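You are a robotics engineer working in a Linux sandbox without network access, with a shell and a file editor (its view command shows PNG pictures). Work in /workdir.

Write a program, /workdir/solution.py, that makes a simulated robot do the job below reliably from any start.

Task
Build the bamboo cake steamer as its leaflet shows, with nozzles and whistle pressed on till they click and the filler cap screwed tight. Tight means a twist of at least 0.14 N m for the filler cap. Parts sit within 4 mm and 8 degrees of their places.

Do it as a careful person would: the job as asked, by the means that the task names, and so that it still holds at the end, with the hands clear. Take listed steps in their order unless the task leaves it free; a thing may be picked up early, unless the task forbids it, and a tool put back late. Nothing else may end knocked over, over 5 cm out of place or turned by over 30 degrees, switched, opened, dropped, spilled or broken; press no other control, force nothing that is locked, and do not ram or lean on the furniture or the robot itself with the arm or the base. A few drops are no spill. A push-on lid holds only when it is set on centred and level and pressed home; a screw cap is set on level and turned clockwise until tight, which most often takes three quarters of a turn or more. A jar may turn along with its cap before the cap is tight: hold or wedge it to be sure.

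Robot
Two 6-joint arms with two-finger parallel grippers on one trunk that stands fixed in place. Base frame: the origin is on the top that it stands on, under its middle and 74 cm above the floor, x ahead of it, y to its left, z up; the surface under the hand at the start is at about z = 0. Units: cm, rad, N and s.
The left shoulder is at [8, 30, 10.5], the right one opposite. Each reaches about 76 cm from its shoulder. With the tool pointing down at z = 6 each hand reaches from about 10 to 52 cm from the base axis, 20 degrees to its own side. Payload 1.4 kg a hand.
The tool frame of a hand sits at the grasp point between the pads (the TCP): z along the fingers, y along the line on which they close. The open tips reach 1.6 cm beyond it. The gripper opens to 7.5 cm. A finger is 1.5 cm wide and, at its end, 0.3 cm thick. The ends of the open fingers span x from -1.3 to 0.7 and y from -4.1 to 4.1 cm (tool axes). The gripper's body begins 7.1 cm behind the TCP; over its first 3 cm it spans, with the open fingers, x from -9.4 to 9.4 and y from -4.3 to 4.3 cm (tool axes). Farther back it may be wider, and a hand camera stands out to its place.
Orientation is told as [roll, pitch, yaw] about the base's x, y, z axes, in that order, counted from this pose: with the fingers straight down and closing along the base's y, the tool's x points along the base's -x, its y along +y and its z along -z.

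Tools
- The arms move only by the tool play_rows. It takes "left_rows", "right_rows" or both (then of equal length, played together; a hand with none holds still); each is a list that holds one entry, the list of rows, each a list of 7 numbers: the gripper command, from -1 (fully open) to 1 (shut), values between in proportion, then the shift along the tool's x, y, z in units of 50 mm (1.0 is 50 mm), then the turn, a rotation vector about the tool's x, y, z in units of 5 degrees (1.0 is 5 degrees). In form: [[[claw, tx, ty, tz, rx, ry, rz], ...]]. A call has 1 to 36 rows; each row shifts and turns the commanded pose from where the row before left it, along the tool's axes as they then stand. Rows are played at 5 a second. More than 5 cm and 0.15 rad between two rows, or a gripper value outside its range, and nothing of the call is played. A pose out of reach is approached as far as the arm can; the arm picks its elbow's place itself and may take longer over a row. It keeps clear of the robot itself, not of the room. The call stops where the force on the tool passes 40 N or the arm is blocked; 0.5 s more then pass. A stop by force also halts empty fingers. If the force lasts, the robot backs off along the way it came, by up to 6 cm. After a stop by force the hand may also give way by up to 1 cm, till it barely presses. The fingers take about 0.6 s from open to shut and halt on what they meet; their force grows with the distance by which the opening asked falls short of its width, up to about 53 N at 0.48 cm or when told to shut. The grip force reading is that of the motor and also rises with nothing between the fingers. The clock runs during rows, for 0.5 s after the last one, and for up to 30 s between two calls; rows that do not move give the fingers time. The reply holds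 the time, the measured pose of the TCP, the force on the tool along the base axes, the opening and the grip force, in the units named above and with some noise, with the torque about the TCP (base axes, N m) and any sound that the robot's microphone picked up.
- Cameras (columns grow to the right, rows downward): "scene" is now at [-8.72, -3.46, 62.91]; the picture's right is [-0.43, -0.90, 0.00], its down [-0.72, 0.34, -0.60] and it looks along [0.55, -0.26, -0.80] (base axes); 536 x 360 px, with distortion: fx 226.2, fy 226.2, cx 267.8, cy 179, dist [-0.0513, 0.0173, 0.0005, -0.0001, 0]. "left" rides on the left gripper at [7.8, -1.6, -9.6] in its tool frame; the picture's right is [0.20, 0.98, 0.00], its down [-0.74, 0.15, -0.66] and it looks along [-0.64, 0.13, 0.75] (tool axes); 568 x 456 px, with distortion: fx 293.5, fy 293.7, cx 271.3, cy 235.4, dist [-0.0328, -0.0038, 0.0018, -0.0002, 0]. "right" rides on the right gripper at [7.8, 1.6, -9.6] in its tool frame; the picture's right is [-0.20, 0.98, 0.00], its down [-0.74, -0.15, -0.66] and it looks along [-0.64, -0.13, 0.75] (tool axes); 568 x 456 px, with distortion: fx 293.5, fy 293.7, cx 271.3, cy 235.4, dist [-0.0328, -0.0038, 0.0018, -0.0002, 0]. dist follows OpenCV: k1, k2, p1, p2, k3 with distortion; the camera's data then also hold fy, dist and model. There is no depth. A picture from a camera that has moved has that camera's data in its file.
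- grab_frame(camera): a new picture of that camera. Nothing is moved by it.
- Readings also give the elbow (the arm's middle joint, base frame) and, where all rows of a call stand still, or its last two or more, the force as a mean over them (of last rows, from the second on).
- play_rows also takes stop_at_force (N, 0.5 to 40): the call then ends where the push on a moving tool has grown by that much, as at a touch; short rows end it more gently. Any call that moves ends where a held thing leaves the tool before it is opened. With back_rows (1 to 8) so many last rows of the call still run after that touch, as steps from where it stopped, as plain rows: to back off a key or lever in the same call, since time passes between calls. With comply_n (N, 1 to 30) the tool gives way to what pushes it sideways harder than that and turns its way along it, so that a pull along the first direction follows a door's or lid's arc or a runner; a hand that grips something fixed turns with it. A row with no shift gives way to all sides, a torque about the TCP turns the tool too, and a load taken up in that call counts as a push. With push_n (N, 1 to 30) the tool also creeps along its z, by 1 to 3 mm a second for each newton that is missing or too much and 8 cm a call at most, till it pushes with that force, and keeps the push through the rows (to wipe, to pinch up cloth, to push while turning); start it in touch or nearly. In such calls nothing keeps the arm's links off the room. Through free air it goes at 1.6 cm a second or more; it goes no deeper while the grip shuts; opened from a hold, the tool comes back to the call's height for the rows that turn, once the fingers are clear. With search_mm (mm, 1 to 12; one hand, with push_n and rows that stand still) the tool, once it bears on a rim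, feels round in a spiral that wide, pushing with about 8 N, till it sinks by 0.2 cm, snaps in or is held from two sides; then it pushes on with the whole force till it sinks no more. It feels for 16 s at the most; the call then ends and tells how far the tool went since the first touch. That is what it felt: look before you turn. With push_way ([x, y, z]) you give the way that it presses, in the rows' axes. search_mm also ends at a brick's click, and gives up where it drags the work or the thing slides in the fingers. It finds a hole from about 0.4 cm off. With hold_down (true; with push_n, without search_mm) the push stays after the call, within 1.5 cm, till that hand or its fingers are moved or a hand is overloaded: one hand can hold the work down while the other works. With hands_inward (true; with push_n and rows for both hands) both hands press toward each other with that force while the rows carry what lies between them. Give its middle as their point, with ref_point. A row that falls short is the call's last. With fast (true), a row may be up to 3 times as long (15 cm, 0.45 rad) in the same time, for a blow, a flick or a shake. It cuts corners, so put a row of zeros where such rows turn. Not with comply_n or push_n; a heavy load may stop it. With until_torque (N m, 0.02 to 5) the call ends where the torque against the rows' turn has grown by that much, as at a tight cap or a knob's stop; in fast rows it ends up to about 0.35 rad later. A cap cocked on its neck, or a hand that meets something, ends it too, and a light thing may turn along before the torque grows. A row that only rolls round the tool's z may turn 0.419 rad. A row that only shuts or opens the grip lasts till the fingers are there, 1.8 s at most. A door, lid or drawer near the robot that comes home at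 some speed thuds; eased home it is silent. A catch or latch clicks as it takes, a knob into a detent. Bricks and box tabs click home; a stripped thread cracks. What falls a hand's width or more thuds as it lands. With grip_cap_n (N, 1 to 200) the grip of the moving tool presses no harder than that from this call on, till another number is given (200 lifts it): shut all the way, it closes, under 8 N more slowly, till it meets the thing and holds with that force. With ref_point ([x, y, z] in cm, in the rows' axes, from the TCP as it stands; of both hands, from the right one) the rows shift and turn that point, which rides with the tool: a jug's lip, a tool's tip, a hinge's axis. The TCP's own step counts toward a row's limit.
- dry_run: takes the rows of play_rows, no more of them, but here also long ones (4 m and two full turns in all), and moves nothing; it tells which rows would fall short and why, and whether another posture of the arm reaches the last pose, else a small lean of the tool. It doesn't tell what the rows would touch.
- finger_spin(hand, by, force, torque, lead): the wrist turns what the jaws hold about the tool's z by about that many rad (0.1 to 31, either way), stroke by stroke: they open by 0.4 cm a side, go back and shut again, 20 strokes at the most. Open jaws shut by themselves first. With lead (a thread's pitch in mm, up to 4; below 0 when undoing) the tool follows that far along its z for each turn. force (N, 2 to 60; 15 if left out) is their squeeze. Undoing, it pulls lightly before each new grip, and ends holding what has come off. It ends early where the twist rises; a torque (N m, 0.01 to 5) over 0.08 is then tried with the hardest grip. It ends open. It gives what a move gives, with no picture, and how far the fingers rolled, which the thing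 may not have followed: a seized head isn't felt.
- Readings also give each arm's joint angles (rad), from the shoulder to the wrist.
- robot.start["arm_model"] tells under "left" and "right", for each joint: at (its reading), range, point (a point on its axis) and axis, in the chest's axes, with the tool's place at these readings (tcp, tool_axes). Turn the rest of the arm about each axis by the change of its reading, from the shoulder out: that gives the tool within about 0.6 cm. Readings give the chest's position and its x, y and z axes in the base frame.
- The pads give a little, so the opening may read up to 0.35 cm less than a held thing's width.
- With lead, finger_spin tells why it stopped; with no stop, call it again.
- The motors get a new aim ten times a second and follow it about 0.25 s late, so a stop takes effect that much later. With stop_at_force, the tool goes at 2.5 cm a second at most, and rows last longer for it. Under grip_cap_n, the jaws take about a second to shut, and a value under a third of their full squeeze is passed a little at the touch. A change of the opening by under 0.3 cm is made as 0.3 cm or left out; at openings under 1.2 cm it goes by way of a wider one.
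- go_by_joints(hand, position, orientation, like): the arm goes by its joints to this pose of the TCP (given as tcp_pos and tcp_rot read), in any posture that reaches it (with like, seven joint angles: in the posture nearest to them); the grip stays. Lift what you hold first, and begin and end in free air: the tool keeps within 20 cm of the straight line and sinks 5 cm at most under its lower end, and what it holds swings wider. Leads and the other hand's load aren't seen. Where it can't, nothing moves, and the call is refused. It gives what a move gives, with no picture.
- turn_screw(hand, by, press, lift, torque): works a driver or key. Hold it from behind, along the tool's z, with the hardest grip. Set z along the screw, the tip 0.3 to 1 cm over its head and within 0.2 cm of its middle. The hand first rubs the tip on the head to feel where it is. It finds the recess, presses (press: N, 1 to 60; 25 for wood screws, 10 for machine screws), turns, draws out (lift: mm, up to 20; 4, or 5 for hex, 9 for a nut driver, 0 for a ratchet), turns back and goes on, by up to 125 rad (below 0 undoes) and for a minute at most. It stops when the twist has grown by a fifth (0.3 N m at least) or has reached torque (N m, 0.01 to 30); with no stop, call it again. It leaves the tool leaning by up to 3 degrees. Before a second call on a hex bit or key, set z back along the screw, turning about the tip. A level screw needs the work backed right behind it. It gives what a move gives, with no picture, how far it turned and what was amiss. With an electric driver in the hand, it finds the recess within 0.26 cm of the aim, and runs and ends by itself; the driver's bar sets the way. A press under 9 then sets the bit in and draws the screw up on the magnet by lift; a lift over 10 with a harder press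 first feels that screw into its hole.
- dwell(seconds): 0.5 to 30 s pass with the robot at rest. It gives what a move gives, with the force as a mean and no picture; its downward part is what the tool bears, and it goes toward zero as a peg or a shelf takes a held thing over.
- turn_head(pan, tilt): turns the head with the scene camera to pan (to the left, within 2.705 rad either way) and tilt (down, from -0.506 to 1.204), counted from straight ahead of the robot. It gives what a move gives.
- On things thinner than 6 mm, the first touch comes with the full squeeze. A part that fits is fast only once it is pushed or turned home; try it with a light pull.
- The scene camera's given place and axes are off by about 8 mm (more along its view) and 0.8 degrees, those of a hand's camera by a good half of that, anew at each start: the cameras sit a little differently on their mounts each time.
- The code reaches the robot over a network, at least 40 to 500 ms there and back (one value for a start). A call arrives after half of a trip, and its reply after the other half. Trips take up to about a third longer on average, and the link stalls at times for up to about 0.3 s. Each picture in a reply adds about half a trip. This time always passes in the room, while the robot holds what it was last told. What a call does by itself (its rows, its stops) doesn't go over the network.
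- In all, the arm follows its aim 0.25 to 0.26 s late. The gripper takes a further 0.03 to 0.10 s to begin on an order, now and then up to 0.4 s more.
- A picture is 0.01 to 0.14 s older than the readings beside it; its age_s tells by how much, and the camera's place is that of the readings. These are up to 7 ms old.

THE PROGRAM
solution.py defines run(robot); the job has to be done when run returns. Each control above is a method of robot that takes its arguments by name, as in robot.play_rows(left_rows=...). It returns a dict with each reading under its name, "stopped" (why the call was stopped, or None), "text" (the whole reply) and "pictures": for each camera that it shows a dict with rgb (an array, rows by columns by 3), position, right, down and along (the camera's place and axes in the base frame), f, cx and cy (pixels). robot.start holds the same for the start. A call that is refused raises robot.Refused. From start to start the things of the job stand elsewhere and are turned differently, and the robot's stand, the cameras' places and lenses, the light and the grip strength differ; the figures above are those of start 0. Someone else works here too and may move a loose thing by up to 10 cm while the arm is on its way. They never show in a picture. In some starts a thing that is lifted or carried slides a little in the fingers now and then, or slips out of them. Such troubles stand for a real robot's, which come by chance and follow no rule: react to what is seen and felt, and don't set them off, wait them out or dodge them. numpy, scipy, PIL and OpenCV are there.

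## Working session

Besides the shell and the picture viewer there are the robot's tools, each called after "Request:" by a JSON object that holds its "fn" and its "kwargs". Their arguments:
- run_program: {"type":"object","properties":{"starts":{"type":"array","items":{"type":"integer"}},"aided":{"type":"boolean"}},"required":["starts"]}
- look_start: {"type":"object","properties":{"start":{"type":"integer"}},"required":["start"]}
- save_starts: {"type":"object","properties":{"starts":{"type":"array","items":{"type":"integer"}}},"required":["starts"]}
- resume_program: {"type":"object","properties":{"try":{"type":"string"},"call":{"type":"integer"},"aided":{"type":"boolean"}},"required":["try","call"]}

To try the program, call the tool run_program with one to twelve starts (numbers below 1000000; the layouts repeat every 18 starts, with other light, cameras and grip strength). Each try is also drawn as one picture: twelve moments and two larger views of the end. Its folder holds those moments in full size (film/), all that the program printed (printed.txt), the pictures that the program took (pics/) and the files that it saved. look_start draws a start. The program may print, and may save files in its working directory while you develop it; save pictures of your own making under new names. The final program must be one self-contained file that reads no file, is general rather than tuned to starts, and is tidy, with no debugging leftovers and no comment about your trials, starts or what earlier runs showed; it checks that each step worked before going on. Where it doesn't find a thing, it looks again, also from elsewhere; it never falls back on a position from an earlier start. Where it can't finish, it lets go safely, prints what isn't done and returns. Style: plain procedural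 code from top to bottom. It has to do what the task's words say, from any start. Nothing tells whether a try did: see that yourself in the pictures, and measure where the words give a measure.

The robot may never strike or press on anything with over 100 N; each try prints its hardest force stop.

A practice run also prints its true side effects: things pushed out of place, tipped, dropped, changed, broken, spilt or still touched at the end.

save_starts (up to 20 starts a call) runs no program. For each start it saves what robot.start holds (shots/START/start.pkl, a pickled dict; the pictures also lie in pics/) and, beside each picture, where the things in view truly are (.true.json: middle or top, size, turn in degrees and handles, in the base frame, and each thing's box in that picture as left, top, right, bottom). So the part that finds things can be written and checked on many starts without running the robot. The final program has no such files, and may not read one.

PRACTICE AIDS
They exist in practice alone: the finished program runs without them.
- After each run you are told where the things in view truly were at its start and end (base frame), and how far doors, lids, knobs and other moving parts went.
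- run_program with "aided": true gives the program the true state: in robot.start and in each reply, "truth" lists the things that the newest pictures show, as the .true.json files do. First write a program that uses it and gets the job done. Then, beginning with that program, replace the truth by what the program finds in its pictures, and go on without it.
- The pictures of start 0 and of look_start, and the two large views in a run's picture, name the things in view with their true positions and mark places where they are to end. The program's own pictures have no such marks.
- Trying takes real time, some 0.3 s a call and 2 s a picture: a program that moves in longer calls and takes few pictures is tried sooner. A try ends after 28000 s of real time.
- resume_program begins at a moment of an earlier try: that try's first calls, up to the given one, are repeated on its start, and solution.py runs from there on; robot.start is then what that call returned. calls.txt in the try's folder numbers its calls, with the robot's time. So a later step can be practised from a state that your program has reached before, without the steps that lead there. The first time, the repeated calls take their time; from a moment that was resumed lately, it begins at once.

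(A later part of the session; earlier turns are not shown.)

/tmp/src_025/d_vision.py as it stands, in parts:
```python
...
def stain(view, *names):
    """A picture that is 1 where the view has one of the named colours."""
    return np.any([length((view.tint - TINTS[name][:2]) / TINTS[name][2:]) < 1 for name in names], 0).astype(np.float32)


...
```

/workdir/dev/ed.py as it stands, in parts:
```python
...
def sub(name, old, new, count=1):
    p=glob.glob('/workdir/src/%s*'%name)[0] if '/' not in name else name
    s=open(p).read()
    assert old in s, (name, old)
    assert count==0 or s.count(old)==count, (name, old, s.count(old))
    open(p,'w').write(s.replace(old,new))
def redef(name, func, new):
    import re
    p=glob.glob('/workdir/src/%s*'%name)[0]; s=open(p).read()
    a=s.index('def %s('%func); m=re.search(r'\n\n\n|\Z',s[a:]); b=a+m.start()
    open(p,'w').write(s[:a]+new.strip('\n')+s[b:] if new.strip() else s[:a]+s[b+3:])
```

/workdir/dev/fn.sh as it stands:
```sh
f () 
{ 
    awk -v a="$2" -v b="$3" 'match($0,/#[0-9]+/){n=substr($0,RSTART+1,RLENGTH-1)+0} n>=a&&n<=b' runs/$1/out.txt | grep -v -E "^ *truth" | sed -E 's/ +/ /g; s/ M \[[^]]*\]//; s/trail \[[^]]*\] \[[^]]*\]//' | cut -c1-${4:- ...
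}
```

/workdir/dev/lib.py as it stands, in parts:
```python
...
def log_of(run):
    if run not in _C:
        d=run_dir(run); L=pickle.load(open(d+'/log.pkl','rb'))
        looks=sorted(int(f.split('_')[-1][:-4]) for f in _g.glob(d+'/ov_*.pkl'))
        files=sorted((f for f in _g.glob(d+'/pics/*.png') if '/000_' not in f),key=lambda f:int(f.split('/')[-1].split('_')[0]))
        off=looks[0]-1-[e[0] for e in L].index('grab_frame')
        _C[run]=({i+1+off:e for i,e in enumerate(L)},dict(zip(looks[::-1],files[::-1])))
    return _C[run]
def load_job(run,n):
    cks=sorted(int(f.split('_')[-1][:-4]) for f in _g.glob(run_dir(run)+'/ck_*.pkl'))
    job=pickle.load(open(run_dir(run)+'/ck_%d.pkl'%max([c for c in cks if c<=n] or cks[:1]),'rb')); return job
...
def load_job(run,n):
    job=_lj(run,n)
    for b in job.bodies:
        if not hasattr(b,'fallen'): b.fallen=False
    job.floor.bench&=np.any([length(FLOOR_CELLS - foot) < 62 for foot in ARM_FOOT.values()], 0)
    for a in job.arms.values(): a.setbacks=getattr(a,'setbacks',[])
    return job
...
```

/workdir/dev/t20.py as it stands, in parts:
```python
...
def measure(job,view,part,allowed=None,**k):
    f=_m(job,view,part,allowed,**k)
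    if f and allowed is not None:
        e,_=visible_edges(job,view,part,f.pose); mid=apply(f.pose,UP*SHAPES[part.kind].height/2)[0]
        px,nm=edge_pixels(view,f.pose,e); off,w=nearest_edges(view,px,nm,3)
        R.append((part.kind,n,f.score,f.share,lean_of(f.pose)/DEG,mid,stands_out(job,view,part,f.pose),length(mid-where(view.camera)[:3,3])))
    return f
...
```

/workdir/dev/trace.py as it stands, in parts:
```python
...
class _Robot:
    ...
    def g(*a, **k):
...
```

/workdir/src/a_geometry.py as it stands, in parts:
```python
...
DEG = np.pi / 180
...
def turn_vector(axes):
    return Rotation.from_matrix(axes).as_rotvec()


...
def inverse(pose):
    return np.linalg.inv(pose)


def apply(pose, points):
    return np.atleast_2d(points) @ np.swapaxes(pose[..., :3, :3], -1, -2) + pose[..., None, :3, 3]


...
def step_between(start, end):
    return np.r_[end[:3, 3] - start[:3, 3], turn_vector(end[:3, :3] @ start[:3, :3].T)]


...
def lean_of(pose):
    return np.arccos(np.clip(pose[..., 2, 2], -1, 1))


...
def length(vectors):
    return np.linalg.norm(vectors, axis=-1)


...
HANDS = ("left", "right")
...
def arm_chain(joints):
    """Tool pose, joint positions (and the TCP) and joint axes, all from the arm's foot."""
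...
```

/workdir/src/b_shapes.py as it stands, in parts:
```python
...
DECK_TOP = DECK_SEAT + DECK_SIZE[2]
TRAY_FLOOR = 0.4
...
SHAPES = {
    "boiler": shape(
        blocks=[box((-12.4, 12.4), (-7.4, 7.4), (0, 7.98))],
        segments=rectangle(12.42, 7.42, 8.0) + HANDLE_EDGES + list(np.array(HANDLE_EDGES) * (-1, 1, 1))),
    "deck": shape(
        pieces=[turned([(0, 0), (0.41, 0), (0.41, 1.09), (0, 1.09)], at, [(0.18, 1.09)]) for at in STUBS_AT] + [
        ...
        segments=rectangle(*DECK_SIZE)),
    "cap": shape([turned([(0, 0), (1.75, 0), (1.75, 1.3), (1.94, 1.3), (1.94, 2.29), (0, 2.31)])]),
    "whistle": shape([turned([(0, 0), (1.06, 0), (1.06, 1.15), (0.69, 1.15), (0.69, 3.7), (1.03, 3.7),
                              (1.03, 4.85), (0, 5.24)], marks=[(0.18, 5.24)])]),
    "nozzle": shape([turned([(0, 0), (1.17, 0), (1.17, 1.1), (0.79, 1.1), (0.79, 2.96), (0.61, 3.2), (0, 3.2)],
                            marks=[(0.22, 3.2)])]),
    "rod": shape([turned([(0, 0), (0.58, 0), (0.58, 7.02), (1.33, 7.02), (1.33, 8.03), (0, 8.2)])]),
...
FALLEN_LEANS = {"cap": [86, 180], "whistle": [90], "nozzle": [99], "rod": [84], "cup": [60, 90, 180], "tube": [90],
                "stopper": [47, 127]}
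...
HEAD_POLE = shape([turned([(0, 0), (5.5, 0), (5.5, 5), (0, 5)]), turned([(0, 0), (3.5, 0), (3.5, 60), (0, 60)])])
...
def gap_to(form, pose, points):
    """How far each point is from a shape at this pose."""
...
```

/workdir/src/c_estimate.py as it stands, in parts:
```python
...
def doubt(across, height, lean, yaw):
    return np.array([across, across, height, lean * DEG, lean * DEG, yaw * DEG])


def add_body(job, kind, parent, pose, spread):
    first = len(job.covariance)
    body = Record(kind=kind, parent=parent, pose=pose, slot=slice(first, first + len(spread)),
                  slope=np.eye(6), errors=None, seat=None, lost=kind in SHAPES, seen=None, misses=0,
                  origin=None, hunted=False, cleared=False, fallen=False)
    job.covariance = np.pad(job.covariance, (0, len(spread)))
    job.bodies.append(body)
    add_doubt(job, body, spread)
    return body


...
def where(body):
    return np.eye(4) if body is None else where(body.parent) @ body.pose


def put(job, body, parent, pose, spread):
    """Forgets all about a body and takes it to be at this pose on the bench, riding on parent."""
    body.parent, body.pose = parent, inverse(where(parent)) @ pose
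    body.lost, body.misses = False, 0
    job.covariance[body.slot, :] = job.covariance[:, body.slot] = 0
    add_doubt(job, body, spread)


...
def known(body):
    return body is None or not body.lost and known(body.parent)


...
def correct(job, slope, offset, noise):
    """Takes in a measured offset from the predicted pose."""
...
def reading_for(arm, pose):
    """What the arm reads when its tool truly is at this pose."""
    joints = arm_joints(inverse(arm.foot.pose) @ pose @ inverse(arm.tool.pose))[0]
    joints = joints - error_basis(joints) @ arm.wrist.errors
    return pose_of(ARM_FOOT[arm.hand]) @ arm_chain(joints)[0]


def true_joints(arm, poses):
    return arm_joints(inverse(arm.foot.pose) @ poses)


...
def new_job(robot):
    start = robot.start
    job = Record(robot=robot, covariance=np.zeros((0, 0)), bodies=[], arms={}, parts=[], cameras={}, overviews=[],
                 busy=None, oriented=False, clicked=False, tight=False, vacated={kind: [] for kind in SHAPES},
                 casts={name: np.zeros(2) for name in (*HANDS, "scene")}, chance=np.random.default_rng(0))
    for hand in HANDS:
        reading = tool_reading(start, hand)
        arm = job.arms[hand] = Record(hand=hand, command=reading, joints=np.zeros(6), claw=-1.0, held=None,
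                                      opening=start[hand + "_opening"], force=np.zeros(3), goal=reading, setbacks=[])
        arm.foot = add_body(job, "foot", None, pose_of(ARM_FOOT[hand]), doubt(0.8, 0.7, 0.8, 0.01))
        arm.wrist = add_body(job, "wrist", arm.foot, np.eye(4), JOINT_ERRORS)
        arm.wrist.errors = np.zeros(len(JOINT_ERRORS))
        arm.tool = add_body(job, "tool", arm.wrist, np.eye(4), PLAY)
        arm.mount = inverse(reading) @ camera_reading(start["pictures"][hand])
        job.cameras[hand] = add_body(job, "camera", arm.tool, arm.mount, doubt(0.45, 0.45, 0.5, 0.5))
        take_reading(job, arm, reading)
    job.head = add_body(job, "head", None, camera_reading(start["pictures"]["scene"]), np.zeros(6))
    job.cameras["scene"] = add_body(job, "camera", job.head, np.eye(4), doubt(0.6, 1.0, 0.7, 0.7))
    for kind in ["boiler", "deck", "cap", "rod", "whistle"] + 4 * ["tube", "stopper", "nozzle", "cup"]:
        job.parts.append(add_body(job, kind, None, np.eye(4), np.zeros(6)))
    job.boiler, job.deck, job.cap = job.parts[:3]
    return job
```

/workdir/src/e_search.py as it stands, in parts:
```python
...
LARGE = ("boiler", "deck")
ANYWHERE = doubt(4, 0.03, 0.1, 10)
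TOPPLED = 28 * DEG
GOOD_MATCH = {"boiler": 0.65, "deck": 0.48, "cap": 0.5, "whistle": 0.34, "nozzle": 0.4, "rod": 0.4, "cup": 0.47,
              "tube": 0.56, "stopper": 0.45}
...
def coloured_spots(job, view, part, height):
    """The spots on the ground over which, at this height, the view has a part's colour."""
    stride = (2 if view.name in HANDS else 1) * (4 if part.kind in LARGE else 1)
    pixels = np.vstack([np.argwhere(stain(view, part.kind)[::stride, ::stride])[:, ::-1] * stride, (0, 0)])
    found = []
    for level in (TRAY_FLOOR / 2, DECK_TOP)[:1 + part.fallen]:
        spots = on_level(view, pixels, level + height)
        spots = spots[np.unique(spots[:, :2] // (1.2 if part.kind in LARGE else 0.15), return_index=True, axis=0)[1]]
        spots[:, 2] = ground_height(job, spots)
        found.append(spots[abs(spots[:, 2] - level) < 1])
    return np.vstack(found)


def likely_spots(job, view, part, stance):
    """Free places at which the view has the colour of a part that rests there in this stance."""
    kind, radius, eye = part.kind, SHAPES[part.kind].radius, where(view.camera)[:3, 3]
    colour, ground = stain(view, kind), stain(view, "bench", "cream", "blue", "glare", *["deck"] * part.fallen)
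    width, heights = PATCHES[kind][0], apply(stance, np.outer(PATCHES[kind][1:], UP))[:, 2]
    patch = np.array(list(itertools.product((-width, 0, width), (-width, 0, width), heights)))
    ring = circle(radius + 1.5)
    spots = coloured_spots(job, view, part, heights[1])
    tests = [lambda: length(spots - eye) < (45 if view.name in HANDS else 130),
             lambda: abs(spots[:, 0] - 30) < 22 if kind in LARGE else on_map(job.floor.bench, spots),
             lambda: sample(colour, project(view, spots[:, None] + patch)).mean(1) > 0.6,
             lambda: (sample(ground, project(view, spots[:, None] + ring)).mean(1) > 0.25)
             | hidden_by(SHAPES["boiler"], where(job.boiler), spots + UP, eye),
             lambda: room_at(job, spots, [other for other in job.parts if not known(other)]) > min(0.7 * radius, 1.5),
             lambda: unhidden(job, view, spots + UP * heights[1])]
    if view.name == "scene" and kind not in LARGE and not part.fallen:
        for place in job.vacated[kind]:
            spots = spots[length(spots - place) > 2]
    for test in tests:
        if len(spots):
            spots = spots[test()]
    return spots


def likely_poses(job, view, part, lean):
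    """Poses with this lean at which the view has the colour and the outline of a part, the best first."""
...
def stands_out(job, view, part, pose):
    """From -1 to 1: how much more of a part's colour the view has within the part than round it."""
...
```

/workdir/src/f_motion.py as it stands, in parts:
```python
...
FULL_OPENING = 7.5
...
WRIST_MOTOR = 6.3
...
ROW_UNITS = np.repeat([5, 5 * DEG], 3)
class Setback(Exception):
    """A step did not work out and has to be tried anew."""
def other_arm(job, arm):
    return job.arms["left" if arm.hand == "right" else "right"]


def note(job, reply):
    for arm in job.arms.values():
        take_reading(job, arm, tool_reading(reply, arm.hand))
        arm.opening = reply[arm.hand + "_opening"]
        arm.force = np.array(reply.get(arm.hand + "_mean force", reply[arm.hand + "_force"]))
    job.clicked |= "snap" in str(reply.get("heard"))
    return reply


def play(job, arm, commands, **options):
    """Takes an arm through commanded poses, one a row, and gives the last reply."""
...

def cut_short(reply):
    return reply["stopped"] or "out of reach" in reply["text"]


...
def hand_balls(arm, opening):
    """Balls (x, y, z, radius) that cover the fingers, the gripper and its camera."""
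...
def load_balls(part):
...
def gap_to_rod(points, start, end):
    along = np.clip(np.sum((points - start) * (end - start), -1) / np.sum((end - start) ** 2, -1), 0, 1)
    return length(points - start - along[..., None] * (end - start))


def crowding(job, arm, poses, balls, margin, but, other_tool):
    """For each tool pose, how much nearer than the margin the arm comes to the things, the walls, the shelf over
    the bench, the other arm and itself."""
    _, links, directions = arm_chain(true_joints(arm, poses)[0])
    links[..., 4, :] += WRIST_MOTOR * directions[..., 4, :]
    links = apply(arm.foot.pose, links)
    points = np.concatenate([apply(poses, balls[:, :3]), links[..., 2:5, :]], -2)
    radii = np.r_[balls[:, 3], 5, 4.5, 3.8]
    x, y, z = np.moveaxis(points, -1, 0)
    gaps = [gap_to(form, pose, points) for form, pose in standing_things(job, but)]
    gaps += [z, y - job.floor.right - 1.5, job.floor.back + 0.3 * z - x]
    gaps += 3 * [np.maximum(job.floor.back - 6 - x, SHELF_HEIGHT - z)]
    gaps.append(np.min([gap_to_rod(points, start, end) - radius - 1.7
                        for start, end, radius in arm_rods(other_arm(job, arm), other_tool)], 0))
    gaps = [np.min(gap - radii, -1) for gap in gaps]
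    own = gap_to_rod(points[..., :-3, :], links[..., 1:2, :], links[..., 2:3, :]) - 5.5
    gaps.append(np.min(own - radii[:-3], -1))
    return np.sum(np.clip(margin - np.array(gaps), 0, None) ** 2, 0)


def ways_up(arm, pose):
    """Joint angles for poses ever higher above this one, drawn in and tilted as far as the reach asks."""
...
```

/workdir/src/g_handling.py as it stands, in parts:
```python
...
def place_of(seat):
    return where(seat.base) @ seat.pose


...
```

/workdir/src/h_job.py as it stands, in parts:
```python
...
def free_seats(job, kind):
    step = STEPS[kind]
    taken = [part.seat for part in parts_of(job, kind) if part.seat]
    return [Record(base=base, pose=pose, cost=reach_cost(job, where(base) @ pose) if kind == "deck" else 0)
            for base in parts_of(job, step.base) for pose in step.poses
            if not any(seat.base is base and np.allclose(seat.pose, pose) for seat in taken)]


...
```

```bash
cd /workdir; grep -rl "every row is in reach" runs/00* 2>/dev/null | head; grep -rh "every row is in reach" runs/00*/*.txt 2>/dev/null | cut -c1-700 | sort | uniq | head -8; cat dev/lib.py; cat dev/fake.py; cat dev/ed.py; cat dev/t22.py
```

```text
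runs/005_start3/dry.pkl
import glob as _g, pickle, sys, time, json
import os
for _f in ['/workdir/solution.py'] if os.environ.get('BUILT') else sorted(_g.glob('/workdir/src/*.py')): exec(compile(open(_f).read(),_f,'exec'))
if '_S' in globals(): os.chdir('/tmp'); _S.out=open('/tmp/out2.txt','w')
np.set_printoptions(precision=2, suppress=True, linewidth=200)
KIND={'steamer boiler':'boiler','steam deck':'deck','sieve cup':'cup','bamboo tube':'tube','tube stopper':'stopper','push rod':'rod','steam nozzle':'nozzle','filler cap':'cap','steam whistle':'whistle'}
def old_shots(run):
    L=pickle.load(open(f'/workdir/runs/{run}/log.pkl','rb')); out=[]
    for r in L:
        if r['tag']!='shot': last=r
        else:
            for h,p in r['pictures'].items(): out.append((h,p,last,r.get('truth')))
    return L[0],out
def overlay(job,view,sc=1.5,extra=()):
    im=cv2.resize(np.clip(view.image[...,::-1],0,255).astype(np.uint8),None,fx=sc,fy=sc,interpolation=cv2.INTER_CUBIC)
    pts=list(extra)
    for p in job.parts:
        if not p.lost:
            e,_=visible_edges(job,view,p,where(p)); pts.append((project(view,apply(where(p),e[:,:3])),(0,255,255)))
    for u,col in pts:
        for x in u: cv2.circle(im,tuple(np.round(((x+.5)*sc-.5)*8).astype(int).tolist()),5,col,-1,cv2.LINE_AA,3)
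    return im[::-1,::-1].copy() if view.name in HANDS else im
def sheet(ims,cols,out='/workdir/v/a.png'):
    H=max(i.shape[0] for i in ims);W=max(i.shape[1] for i in ims)
    ims=[np.pad(i,((0,H-i.shape[0]),(0,W-i.shape[1]),(0,0))) for i in ims]
    while len(ims)%cols: ims.append(np.zeros_like(ims[0]))
    cv2.imwrite(out,np.vstack([np.hstack(ims[i:i+cols]) for i in range(0,len(ims),cols)]))
def true_parts(job,T,spread):
    T=[t for t in T if t['name'] in KIND and KIND[t['name']] not in('cap','whistle')]
    L=[(KIND[t['name']],upright([*t['centre'][:2],t['foot_top_z'][0]],t['yaw']*DEG)) for t in T]
    for k,p in list(L):
        if k=='rod': L+=[('cap',pose_of((0,18,0))@p),('whistle',pose_of((0,10,0))@p)]
    job.parts=[]
    for k,p in L: job.parts.append(add_body(job,k,None,p,spread)); job.parts[-1].lost=False
_C={}
def run_dir(run): return _g.glob('/workdir/runs/'+run)[0]
def log_of(run):
    if run not in _C:
        d=run_dir(run); L=pickle.load(open(d+'/log.pkl','rb'))
        looks=sorted(int(f.split('_')[-1][:-4]) for f in _g.glob(d+'/ov_*.pkl'))
        files=sorted((f for f in _g.glob(d+'/pics/*.png') if '/000_' not in f),key=lambda f:int(f.split('/')[-1].split('_')[0]))
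        off=looks[0]-1-[e[0] for e in L].index('grab_frame')
        _C[run]=({i+1+off:e for i,e in enumerate(L)},dict(zip(looks[::-1],files[::-1])))
    return _C[run]
def load_job(run,n):
    cks=sorted(int(f.split('_')[-1][:-4]) for f in _g.glob(run_dir(run)+'/ck_*.pkl'))
    job=pickle.load(open(run_dir(run)+'/ck_%d.pkl'%max([c for c in cks if c<=n] or cks[:1]),'rb')); return job
def load_picture(job,run,n):
    L,F=log_of(run); (name,p),=L[n][2]['pictures'].items(); p=dict(p,rgb=cv2.imread(F[n])[...,::-1])
    m=n
    while L[m][0]=='grab_frame': m-=1
    note(job,L[m][2]); return name,p
def load_view(job,run,n): return make_view(job,*load_picture(job,run,n))
def truth_of(run,n):
    T=log_of(run)[0][n][2].get('truth') or []; return T if isinstance(T,list) else T['things']
import glob
_lj=load_job
def load_job(run,n):
    job=_lj(run,n)
    for b in job.bodies:
        if not hasattr(b,'fallen'): b.fallen=False
    job.floor.bench&=np.any([length(FLOOR_CELLS - foot) < 62 for foot in ARM_FOOT.values()], 0)
    for a in job.arms.values(): a.setbacks=getattr(a,'setbacks',[])
    return job
def pp(T): return '(%.2f %.2f %.2f head%.0f l%.1f)' % (*T[:3,3], np.arctan2(T[1,2],T[0,2])/DEG, lean_of(T)/DEG)
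# kinematic stand-in to shake out coding errors: no pictures, truth-initialised
import sys,pickle,json,os,time
os.chdir('/tmp'); exec(compile(open('/workdir/solution.py').read(),'/workdir/solution.py','exec'))
i=int(sys.argv[1]); st=pickle.load(open(f'/workdir/shots/{i}/start.pkl','rb'))
class Fake:
    start=st
    class Refused(Exception): pass
    P={h:tool_reading(st,h) for h in HANDS}; O={h:7.5 for h in HANDS}
    def play_rows(s,**k):
        for h in HANDS:
            for r in k.get(h+'_rows',[[]])[0]:
                r=np.array(r); assert length(r[1:4])<=1 and length(r[4:])*5*DEG<=.15,r
                s.P[h]=s.P[h]@pose_of(r[1:4]*5,turn(r[4:]*5*DEG)); s.O[h]=3.75*(1-r[0]) or s.w
        d=dict(stopped=None,text='')
        for h in HANDS: d.update({h+'_tcp_pos':s.P[h][:3,3].round(2).tolist(),h+'_tcp_rot':Rotation.from_matrix(s.P[h][:3,:3]@FINGERS_DOWN).as_euler('xyz'),h+'_opening':s.O[h],h+'_force':[0,0,0],h+'_moment':[0,0,0]})
        return d
rb=Fake()
def look(job,name,*a,**k):
    if job.boiler.lost:
        T=json.load(open(f'/workdir/shots/{i}/pics/000_scene.true.json'))['things']
        L=[(_KIND[t['name']],upright([*t['centre'][:2],t['foot_top_z'][0]],t['yaw']*DEG)) for t in T if t['name'] in _KIND]
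        r=[p for k,p in L if k=='rod'][0]; L+=[('cap',pose_of((0,18,0))@r),('whistle',pose_of((0,10,0))@r)]
        j=new_job(Record(start=st)); _S.job=job; v=make_view(j,'scene',st['pictures']['scene']); j.overviews.append(v); map_floor(j)
        N=[where(p) for p in parts_of(j,'nozzle') if search(j,v,p)]
        t=[p for k,p in L if k=='nozzle'][0]; N=[p for p in N if length((p-t)[:3,3])>3]
        for x,y in itertools.product((-42,-33,-26),(20,14,8,2,-4)):
            q=pose_of((x,y,0))@r
            if len(N)<3 and min(length((q-p)[:2,3]) for p in N+[p for k,p in L])>5.5 and gap_to(*ROBOT_FEET[2],q[:3,3])>6: N.append(q)
        L+=[('nozzle',p) for p in N]
        for k,p in L: put(job,[q for q in job.parts if q.kind==k and q.lost][0],None,p,doubt(.1,.1,1,1))
    for p in job.parts: p.seen=True
    return True
def seat_part(job,arm,seat):
    place=line_up(job,arm,seat,STEPS[arm.held.kind].depth); shift(job,arm,carrying(arm.held,place)); return True
_g=glide
def glide(job,arm,poses,**k):
    r=_g(job,arm,poses,**k)
    if 'push_n' in k: r['stopped']='x'; r[arm.hand+'_moment']=[0,0,1]; k.get('until_torque') and say('plan %d stroke'%len(poses))
    return r
def measure_fingers(*a): pass
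_t=take
def take(job,arm,part,*a): rb.w=STEPS[part.kind].width; return _t(job,arm,part,*a)
run(rb)
import glob
def sub(name, old, new, count=1):
    p=glob.glob('/workdir/src/%s*'%name)[0] if '/' not in name else name
    s=open(p).read()
    assert old in s, (name, old)
    assert count==0 or s.count(old)==count, (name, old, s.count(old))
    open(p,'w').write(s.replace(old,new))
def redef(name, func, new):
    import re
    p=glob.glob('/workdir/src/%s*'%name)[0]; s=open(p).read()
    a=s.index('def %s('%func); m=re.search(r'\n\n\n|\Z',s[a:]); b=a+m.start()
    open(p,'w').write(s[:a]+new.strip('\n')+s[b:] if new.strip() else s[:a]+s[b+3:])
# re-search every find of run 027 from the next checkpoint
exec(open('/workdir/dev/lib.py').read())
import re; cv2.setNumThreads(1); out=[]
for run in sys.argv[1:]:
    cks=sorted(int(f.split('_')[-1][:-4]) for f in glob.glob(run_dir(run)+'/ck_*.pkl'))
    for line in open(run_dir(run)+'/out.txt'):
        m=re.match(r' *#(\d+) LOOK (left|right).*\+[a-z]+(\d+):(\d+)\((\S+) (\S+)',line)
        if not m or int(m[1])<30: continue
        n=int(m[1]); job=load_job(run,min([c for c in cks if c>=n] or cks[-1:])); part=job.parts[int(m[3])]; lose(job,part); part.fallen=True
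        view=load_view(job,run,n); r=search(job,view,part)
        out.append('%s %s#%d(%d,%d)%s'%(part.kind[:3],run[9:],n,float(m[5]),float(m[6]),':%d/%d'%(100*part.score,100*stands_out(job,view,part,part.pose))+('*' if length(part.pose[:2,3]-(float(m[5]),float(m[6])))>3 else '') if r else '-%d'%(100*part.score)))
print(' | '.join(sorted(out)))
```

View /workdir/start0/pics/000_scene.png

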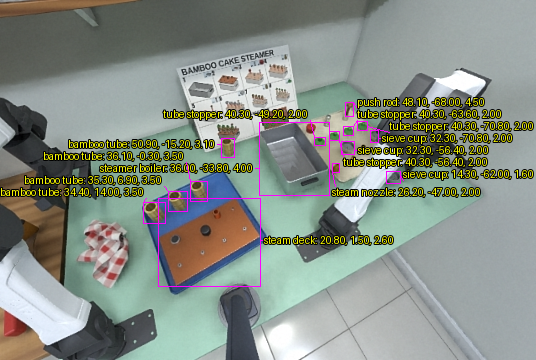

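```bash
cd /workdir && python3 -c "
import pickle
d=pickle.load(open('runs/005_start3/dry.pkl','rb'))
print(type(d),len(d))
seen=set()
for e in (d if isinstance(d,list) else d.values()):
    s=str(e)
    k=s[-120:]
    import re
    k=re.sub(r'[-0-9.]+','',s)
    if k in seen: continue
    seen.add(k); print(s[:900]); print()
    if len(seen)>5: break
"; grep -h "out of reach\|SETBACK" runs/025_start76/out.txt runs/025_start86/out.txt | cut -c1-420 | head -24
```

```text
<class 'list'> 100
(11, -15, 0, {'stopped': None, 'text': "right hand would fall short: row 2 (row 2: the arm would meet the robot's body; short by 1.9 cm and 0.0 rad; no clear posture reaches the last pose from here; it does with the tool turned by [-0.244, 0.052, 0.052] rad about the base axes)", 'right hand would fall short': "row 2 (row 2: the arm would meet the robot's body; short by 1.9 cm and 0.0 rad; no clear posture reaches the last pose from here; it does with the tool turned by [-0.244, 0.052, 0.052] rad about the base axes)", 'pictures': {}})

(11, -15, -50, {'stopped': None, 'text': 'every row is in reach', 'every row is in reach': '', 'pictures': {}})

(11, 15, 0, {'stopped': None, 'text': "right hand would fall short: row 2 (row 2: the arm would meet the robot's body; short by 8.2 cm and 0.0 rad; no clear posture reaches the last pose from here)", 'right hand would fall short': "row 2 (row 2: the arm would meet the robot's body; short by 8.2 cm and 0.0 rad; no clear posture reaches the last pose from here)", 'pictures': {}})

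  #191 t403 play l n5  [13.27, -22.06, 6.19] F [0.3, 0.5, 1.4] M [-0.01, 0.03, -0.03] o 4.15 g 0.1  {'left hand out of reach, approached as far as the arm can': "row 4 (row 4: the arm would meet the robot's body; short by 1.0 cm and 0.0 rad)"}
  #192 t404 play l n3  [13.27, -22.06, 6.19] F [-0.1, 0.7, 0.6] M [-0.01, -0.02, 0.01] o 4.15 g 0.1  {'left hand out of reach, approached as far as the arm can': "row 1 (row 1: the arm would meet the robot's body; short by 0.6 cm and 0.0 rad)"}
  SETBACK the fingers did not get round the nozzle
  #198 t423 play r n15  [13.54, -20.47, 7.47] F [0.2, -0.4, -0.3] M [-0.03, 0.01, -0.03] o 4.15 g 0.0  {'right hand out of reach, approached as far as the arm can': "row 13 (row 13: the arm would meet the robot's body; short by 0.3 cm and 0.0 rad)"}
  SETBACK a move was cut short
  #201 t434 play r n26  [16.59, -23.53, 7.69] F [0.5, 0.1, 0.1] M [-0.01, 0.01, 0.0] o 4.15 g 0.1  {'right hand out of reach, approached as far as the arm can': "row 24 (row 24: the arm would meet the robot's body; short by 0.5 cm and 0.035 rad)"}
  SETBACK a move was cut short
  #207 t454 play l n5  [12.65, -21.1, 7.46] F [0.5, 0.3, 0.5] M [0.05, -0.03, -0.01] o 4.15 g 0.1  {'left hand out of reach, approached as far as the arm can': "row 3 (row 3: the arm would meet the robot's body; short by 1.1 cm and 0.0 rad)"}
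  #208 t455 play l n4  [12.65, -21.1, 7.46] F [0.5, -0.4, 0.7] M [0.02, 0.01, 0.02] o 4.15 g 0.1  {'left hand out of reach, approached as far as the arm can': "row 1 (row 1: the arm would meet the robot's body; short by 0.8 cm and 0.0 rad)"}
  SETBACK the fingers did not get round the nozzle
  SETBACK things have changed round the nozzle
  #143 t330 play l n21  [9.49, -7.29, 9.84] F [19.5, -7.1, 19.0] M [2.29, 3.43, -0.86] o 4.14 g 0.1  {'left hand out of reach, approached as far as the arm can': "row 16 (row 16: the arm would meet the robot's body; short by 1.1 cm and 0.017 rad)"}
  SETBACK a move was cut short
SETBACK the arm fell short of its goal
  SETBACK a move was cut short
  SETBACK the fingers did not get round the nozzle
  #211 t476 play l n5  [5.5, -14.87, 4.93] F [-1.0, 2.2, 1.9] M [-0.08, -0.04, -0.03] o 4.2 g 0.0  {'left hand out of reach, approached as far as the arm can': "row 4 (row 4: the arm would meet the robot's body; short by 0.6 cm and 0.0 rad)", 'stops so far': 1}
  #212 t477 play l n2  [5.5, -14.89, 4.91] F [-2.8, 1.6, 2.0] M [-0.08, -0.07, -0.03] o 4.2 g 0.0  {'left hand out of reach, approached as far as the arm can': "row 1 (row 1: the arm would meet the robot's body; short by 1.0 cm and 0.017 rad)", 'stops so far': 1}
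  SETBACK the fingers did not get round the nozzle
SETBACK the arm fell short of its goal
  #220 t505 play l n6  [6.72, -15.27, 4.56] F [0.6, 2.9, -0.8] M [0.02, -0.02, 0.05] o 4.2 g 0.0  {'left hand out of reach, approached as far as the arm can': "row 4 (row 4: the arm would meet the robot's body; short by 0.5 cm and 0.0 rad)", 'stops so far': 1}
  #221 t506 play l n3  [6.7, -15.31, 4.57] F [0.8, 3.6, 0.9] M [-0.09, 0.03, 0.02] o 4.2 g 0.0  {'left hand out of reach, approached as far as the arm can': "row 1 (row 1: the arm would meet the robot's body; short by 0.6 cm and 0.0 rad)", 'stops so far': 1}
  SETBACK the fingers did not get round the nozzle
```

```bash
cd /workdir && . dev/fn.sh; f 025_start86 141 146 | cut -c1-330; cd dev; cat > t23.py <<'E'
exec(open('/workdir/dev/lib.py').read())
run='025_start86'; job=load_job(run,143); L,_=log_of(run); note(job,L[143][2]); arm=job.arms['left']
pose=where(arm.tool); _,links,dirs=arm_chain(true_joints(arm,pose)[0]); links=apply(arm.foot.pose,links)
print(links)
b=hand_balls(arm,4.1); P=apply(pose,b[:,:3]); g=gap_to(HEAD_POLE,np.eye(4),P)-b[:,3]; print(g.min(),b[g.argmin()],P[g.argmin()])
for a,c in ((2,3),(3,4)):
    P=np.linspace(links[a],links[c],9); print(length(P[:,:2]))
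E
python3 t23.py; ls ../runs/025_start86/film | head -20
```

```text
 #141 t324 play l n4 [28.1, 27.13, 14.12] F [0.5, -0.2, -0.3] o 2.55 g 0.2 
  tool (28.06 26.23 14.56 y-7 l163.9) 
 #142 LOOK left dec1:72/2 whi4:95/1 noz19:70/0 tub9:70/0 tub13:87/0 lost: []
 rel (9.90 -3.70 1.02 y-50 l0.5)
==== FIT nozzle call 142 cpu 36
 plan 5.1 (27.44 19.57 8.24 y83 l0.0)
 TAKE left noz7 (0.32 -12.73 0.00 y-1 l0.0) grip (0.20 -12.53 3.37 y-61 l165.0)
 #143 t330 play l n21 [9.49, -7.29, 9.84] F [19.5, -7.1, 19.0] o 4.14 g 0.1 {'left hand out of reach, approached as far as the arm can': "row 16 (row 16: the arm would meet the robot's body; short by 1.1 cm and
  tool (7.75 -8.94 9.57 y-58 l164.1) 
 SETBACK a move was cut short
FAILED g
#144 t338 play l n36 [-5.84, 59.14, 26.21] F [1.4, -1.0, -1.3] o 7.5 g 0.0 
#145 t340 play l n8 [-16.4, 65.17, 27.65] F [0.3, -1.5, -0.7] o 7.5 g 0.0 
  tool (-18.48 66.68 27.75 y118 l143.3) 
SETBACK the arm fell short of its goal
FAILED g
==== FIT nozzle call 145 cpu 37
 plan 5.6 (25.87 6.43 8.24 y83 l0.0)
 TAKE right noz15 (20.36 -26.25 0.40 y-0 l0.0) grip (20.14 -26.17 3.77 y-20 l165.0)
 #146 t342 play l n6 [-11.08, 66.48, 26.44] F [-0.3, 1.1, 1.0] o 7.5 g 0.1 
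  tool (-12.93 68.10 26.59 y115 l145.5) 
[[ 4.74 30.15 -0.18]
 [ 4.75 28.12 10.31]
 [ 5.19 18.2  34.78]
 [ 7.25 -6.92 33.94]
 [ 7.51 -8.71 26.76]
 [ 7.51 -8.71 26.76]
 [ 7.75 -8.94  9.57]]
-4.993143011657783 [  8.47  -1.74 -10.35   2.2 ] [ 0.42 -0.57 17.18]
[18.93 16.02 13.22 10.61  8.4   6.94  6.77  7.95 10.03]
[10.03 10.2  10.38 10.57 10.75 10.93 11.12 11.31 11.5 ]
00_0s.png
01_42s.png
02_85s.png
03_121s.png
04_181s.png
05_261s.png
06_400s.png
07_517s.png
08_648s.png
09_761s.png
10_890s.png
11_961s.png
```

```bash
cd /workdir/dev && rm -rf /tmp/src_027 && cp -r ../src /tmp/src_027 && cat > /tmp/e1.py <<'E'
exec(open('ed.py').read())
# shapes
sub('b_','(1.94, 2.29), (0, 2.31)])]),','(1.94, 2.29), (0, 2.31)], marks=[(1.35, 0)])]),')
sub('b_','marks=[(0.18, 5.24)]','marks=[(0.18, 5.24), (0.35, 0)]')
sub('b_','marks=[(0.22, 3.2)]','marks=[(0.22, 3.2), (0.43, 0)]')
# records
sub('c_','origin=None, hunted=False, cleared=False, fallen=False)','origin=None, hunted=False, cleared=False, fallen=False, dropped=None)')
sub('c_','''                 busy=None, oriented=False, clicked=False, tight=False, vacated={kind: [] for kind in SHAPES},
                 casts={name: np.zeros(2) for name in (*HANDS, "scene")}, chance=np.random.default_rng(0))''',
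'''                 busy=None, oriented=False, clicked=False, tight=False, vacated={kind: [] for kind in SHAPES},
                 casts={name: np.zeros(2) for name in (*HANDS, "scene")}, chance=np.random.default_rng(0), clock=0)''')
# search
sub('e_','(TRAY_FLOOR / 2, DECK_TOP)[:1 + part.fallen]','(TRAY_FLOOR / 2, DECK_TOP) if part.dropped else (TRAY_FLOOR / 2,)')
sub('e_','''    colour, ground = stain(view, kind), stain(view, "bench", "cream", "blue", "glare", *["deck"] * part.fallen)
''','''    colour, ground = stain(view, kind), stain(view, "bench", "cream", "blue", "glare", *["deck"] * bool(part.dropped))
''')
sub('e_','''    if view.name == "scene" and kind not in LARGE and not part.fallen:''','''    if view.name == "scene" and kind not in LARGE:''')
redef('e_','search','''
def merit_of(job, view, part, fit):
    """How much a fit speaks for a part that is searched for; above 0 it is believed."""
    merit = fit.score - GOOD_MATCH[part.kind] - 0.3 * max(0.6 - fit.share, 0) - (fit.share < 0.3)
    place = fit.pose[:3, 3]
    if view.name in HANDS:
        merit -= 0.08
    if view.name in HANDS and job.oriented and part.kind not in LARGE:
        merit -= 0.5 * max(0.45 - stands_out(job, view, part, fit.pose), 0) + (fit.surprise > 12)
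    if lean_of(fit.pose) > TOPPLED:
        far = length(place - where(view.camera)[:3, 3]) > 35 or place[0] > job.floor.back - 3
        merit -= 0.5 * max(0.85 - fit.share, 0) + 0.25 * far
    if lean_of(fit.pose) > TOPPLED or part.dropped:
        merit -= 0.08 * min(sum(length(place - other) < 2 for other in job.vacated[part.kind]), 2)
    return merit


def search(job, view, part):
    """Looks all over a view for a part whose place is not known. Only the hands can tell how a dropped one lies."""
    if view.name == "scene":
        poses = [] if part.dropped and part.kind not in LARGE else likely_poses(job, view, part, 0)
    else:
        poses = [place_of(seat) for seat in free_seats(job, part.kind)] if part.dropped else []
        for lean in [0] + FALLEN_LEANS.get(part.kind, []) * job.oriented:
            poses += likely_poses(job, view, part, lean)
    trials = [(pose, np.zeros(6)) for pose in poses if lean_of(pose) < TOPPLED]
    trials += [(pose, ASKEW) for pose in poses if lean_of(pose) > TOPPLED or part.dropped and view.name in HANDS]
    spread = doubt(0.8, 0.1, 0.1, 4) if part.kind in LARGE else doubt(0.2, 0.03, 0.1, 0.1)
    fits, last_pose = [], part.pose
    for pose, askew in trials:
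        put(job, part, None, pose, ANYWHERE + askew)
        fit = measure(job, view, part, np.diag((spread + askew) ** 2))
        if fit:
            unlikely = askew.any() and lean_of(pose) < TOPPLED
            fits.append((merit_of(job, view, part, fit) - 0.05 * unlikely, fit, pose, askew))
    merit, fit, pose, askew = max(fits, key=lambda entry: entry[0], default=(-1, None, None, None))
    part.score, part.fits = merit, [(int(100 * e[0]), int(lean_of(e[1].pose) / DEG)) for e in fits]  # DEV
    part.seen = bool(merit > 0)
    if part.seen:
        put(job, part, None, pose, ANYWHERE + askew)
        correct(job, fit.slope, fit.offset, fit.noise)
        part.fallen = bool(lean_of(part.pose) > TOPPLED)
    else:
        part.pose, part.lost = last_pose, True
    return part.seen
''')
sub('e_','ANYWHERE = doubt(4, 0.03, 0.1, 10)\n','ANYWHERE = doubt(4, 0.03, 0.1, 10)\nASKEW = doubt(0, 0.3, 4, 3)\n')
# motion
sub('f_','''    job.clicked |= "snap"''','''    job.clock = reply["clock"]
    job.clicked |= "snap"''')
sub('f_','''def cut_short(reply):''','''def in_reach(job, arm, commands):
    """Asks the robot whether an arm can go through commanded poses and keep clear of the robot's own body."""
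    poses = [arm.command, *commands[::-(len(commands) // 36 + 1)][::-1]]
    steps = [step_between(np.eye(4), inverse(start) @ end) for start, end in zip(poses, poses[1:])]
    rows = [[float(arm.claw), *map(float, step / ROW_UNITS)] for step in steps]
    try:
        return "fall short" not in job.robot.dry_run(**{arm.hand + "_rows": [rows]})["text"]
    except job.robot.Refused:
        return False


def cut_short(reply):''')
sub('f_','''    _, links, directions = arm_chain(true_joints(arm, poses)[0])
    links[..., 4, :] += WRIST_MOTOR * directions[..., 4, :]
    links = apply(arm.foot.pose, links)
    points = np.concatenate([apply(poses, balls[:, :3]), links[..., 2:5, :]], -2)
    radii = np.r_[balls[:, 3], 5, 4.5, 3.8]
''','''    _, links, directions = arm_chain(true_joints(arm, poses)[0])
    links[..., 4, :] += WRIST_MOTOR * directions[..., 4, :]
    links = apply(arm.foot.pose, links)
    forearm = np.linspace(links[..., 2, :], links[..., 3, :], 4, axis=-2)
    points = np.concatenate([apply(poses, balls[:, :3]), forearm, links[..., 4:5, :]], -2)
    radii = np.r_[balls[:, 3], 5, 4, 4, 4.5, 3.8]
''')
sub('f_','''    own = gap_to_rod(points[..., :-3, :], links[..., 1:2, :], links[..., 2:3, :]) - 5.5
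    gaps.append(np.min(own - radii[:-3], -1))''','''    own = gap_to_rod(points[..., :len(balls), :], links[..., 1:2, :], links[..., 2:3, :]) - 5.5
    gaps.append(np.min(own - balls[:, 3], -1))''')
redef('f_','route','''
def routes(job, arm, goal):
    """The few best ways to a goal: joint angles, closely spaced, and whether the way keeps clear of everything."""
    start, other_tool = where(arm.tool), where(other_arm(job, arm).tool)
    hand = hand_balls(arm, arm.opening if arm.held else FULL_OPENING)
    balls = np.vstack([hand, load_balls(arm.held)]) if arm.held else hand
    ups, downs = np.array(ways_up(arm, start)), np.array(ways_up(arm, goal))

    def cost(first, last, count):
        joints = np.linspace(first, last, count, axis=-2)
        poses = arm.foot.pose @ arm_chain(joints)[0]
        steps = np.diff(poses[..., :3, 3], axis=-2)
        way = length(steps).sum(-1) + 6 * length(last - first)
        near = crowding(job, arm, poses, balls, 3, [arm.held], other_tool).mean(-1)
        low = np.sum(np.clip(11 - poses[..., 1:, 2, 3], 0, None) * length(steps[..., :2]), -1)
        return way * (1 + 2 * near) + 0.25 * low

    costs = cost(ups[0], ups, 7)[:, None] + cost(ups[:, None], downs, 22) + cost(downs, downs[0], 7)
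    for index in costs.argsort(axis=None)[[0, 1, 3, 7, 15]]:
        up, down = np.unravel_index(index, costs.shape)
        corners = [ups[0], ups[up], downs[down], downs[0]]
        joints = np.vstack([np.linspace(first, last, 60) for first, last in zip(corners, corners[1:])])
        overlap = crowding(job, arm, arm.foot.pose @ arm_chain(joints)[0], balls, 0, [arm.held], other_tool)
        job.overlap = overlap.max(), overlap[0], overlap[-1]  # DEV
        yield joints, overlap.max() < 1 + overlap[0] + overlap[-1]


def commands_along(arm, joints, pace):
    """Commanded poses along a route that start gently, go on at this pace and come to rest."""
    poses = arm.foot.pose @ arm_chain(joints)[0]
    turns = length(turn_vector(poses[1:, :3, :3] @ np.swapaxes(poses[:-1, :3, :3], 1, 2)))
    effort = np.r_[0, np.cumsum(np.maximum(length(np.diff(poses[:, :3, 3], axis=0)), 30 * turns) / pace)]
    count = int(effort[-1]) + 3
    speeds = np.minimum(np.minimum(np.arange(count) + 1, count - np.arange(count)), 3)
    marks = np.cumsum([*speeds, 0, 0]) / speeds.sum() * effort[-1]
    joints = np.transpose([np.interp(marks, effort, angles) for angles in joints.T])
    return [reading_for(arm, pose) for pose in arm.foot.pose @ arm_chain(joints)[0]]
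''')
redef('f_','travel','''
def travel(job, arm, goal, opening=FULL_OPENING, pace=3.5, onward=()):
    """Moves the tool through free air to a true pose, if it can also go on from there to the onward poses."""
    arm.goal = goal
    if length(arm.force) < 3 and length(step_between(arm.command, arm.reading) * (1, 1, 1, 20, 20, 20)) > 0.5:
        arm.command = arm.reading
    if not arm.held:
        arm.claw = 1 - 2 * opening / FULL_OPENING
    for joints, clear in routes(job, arm, goal):
        commands = commands_along(arm, joints, pace)
        if clear and in_reach(job, arm, commands + [reading_for(arm, pose) for pose in onward]):
            break
    else:
        raise Setback("there is no clear way for the arm")
    if cut_short(play(job, arm, commands)):
        raise Setback("a move was cut short")
    if length(arm.command[:3, 3] - arm.reading[:3, 3]) > 1.2:
        raise Setback("the arm fell short of its goal")
''')
E
python3 /tmp/e1.py && echo ok
```

```text
ok
```

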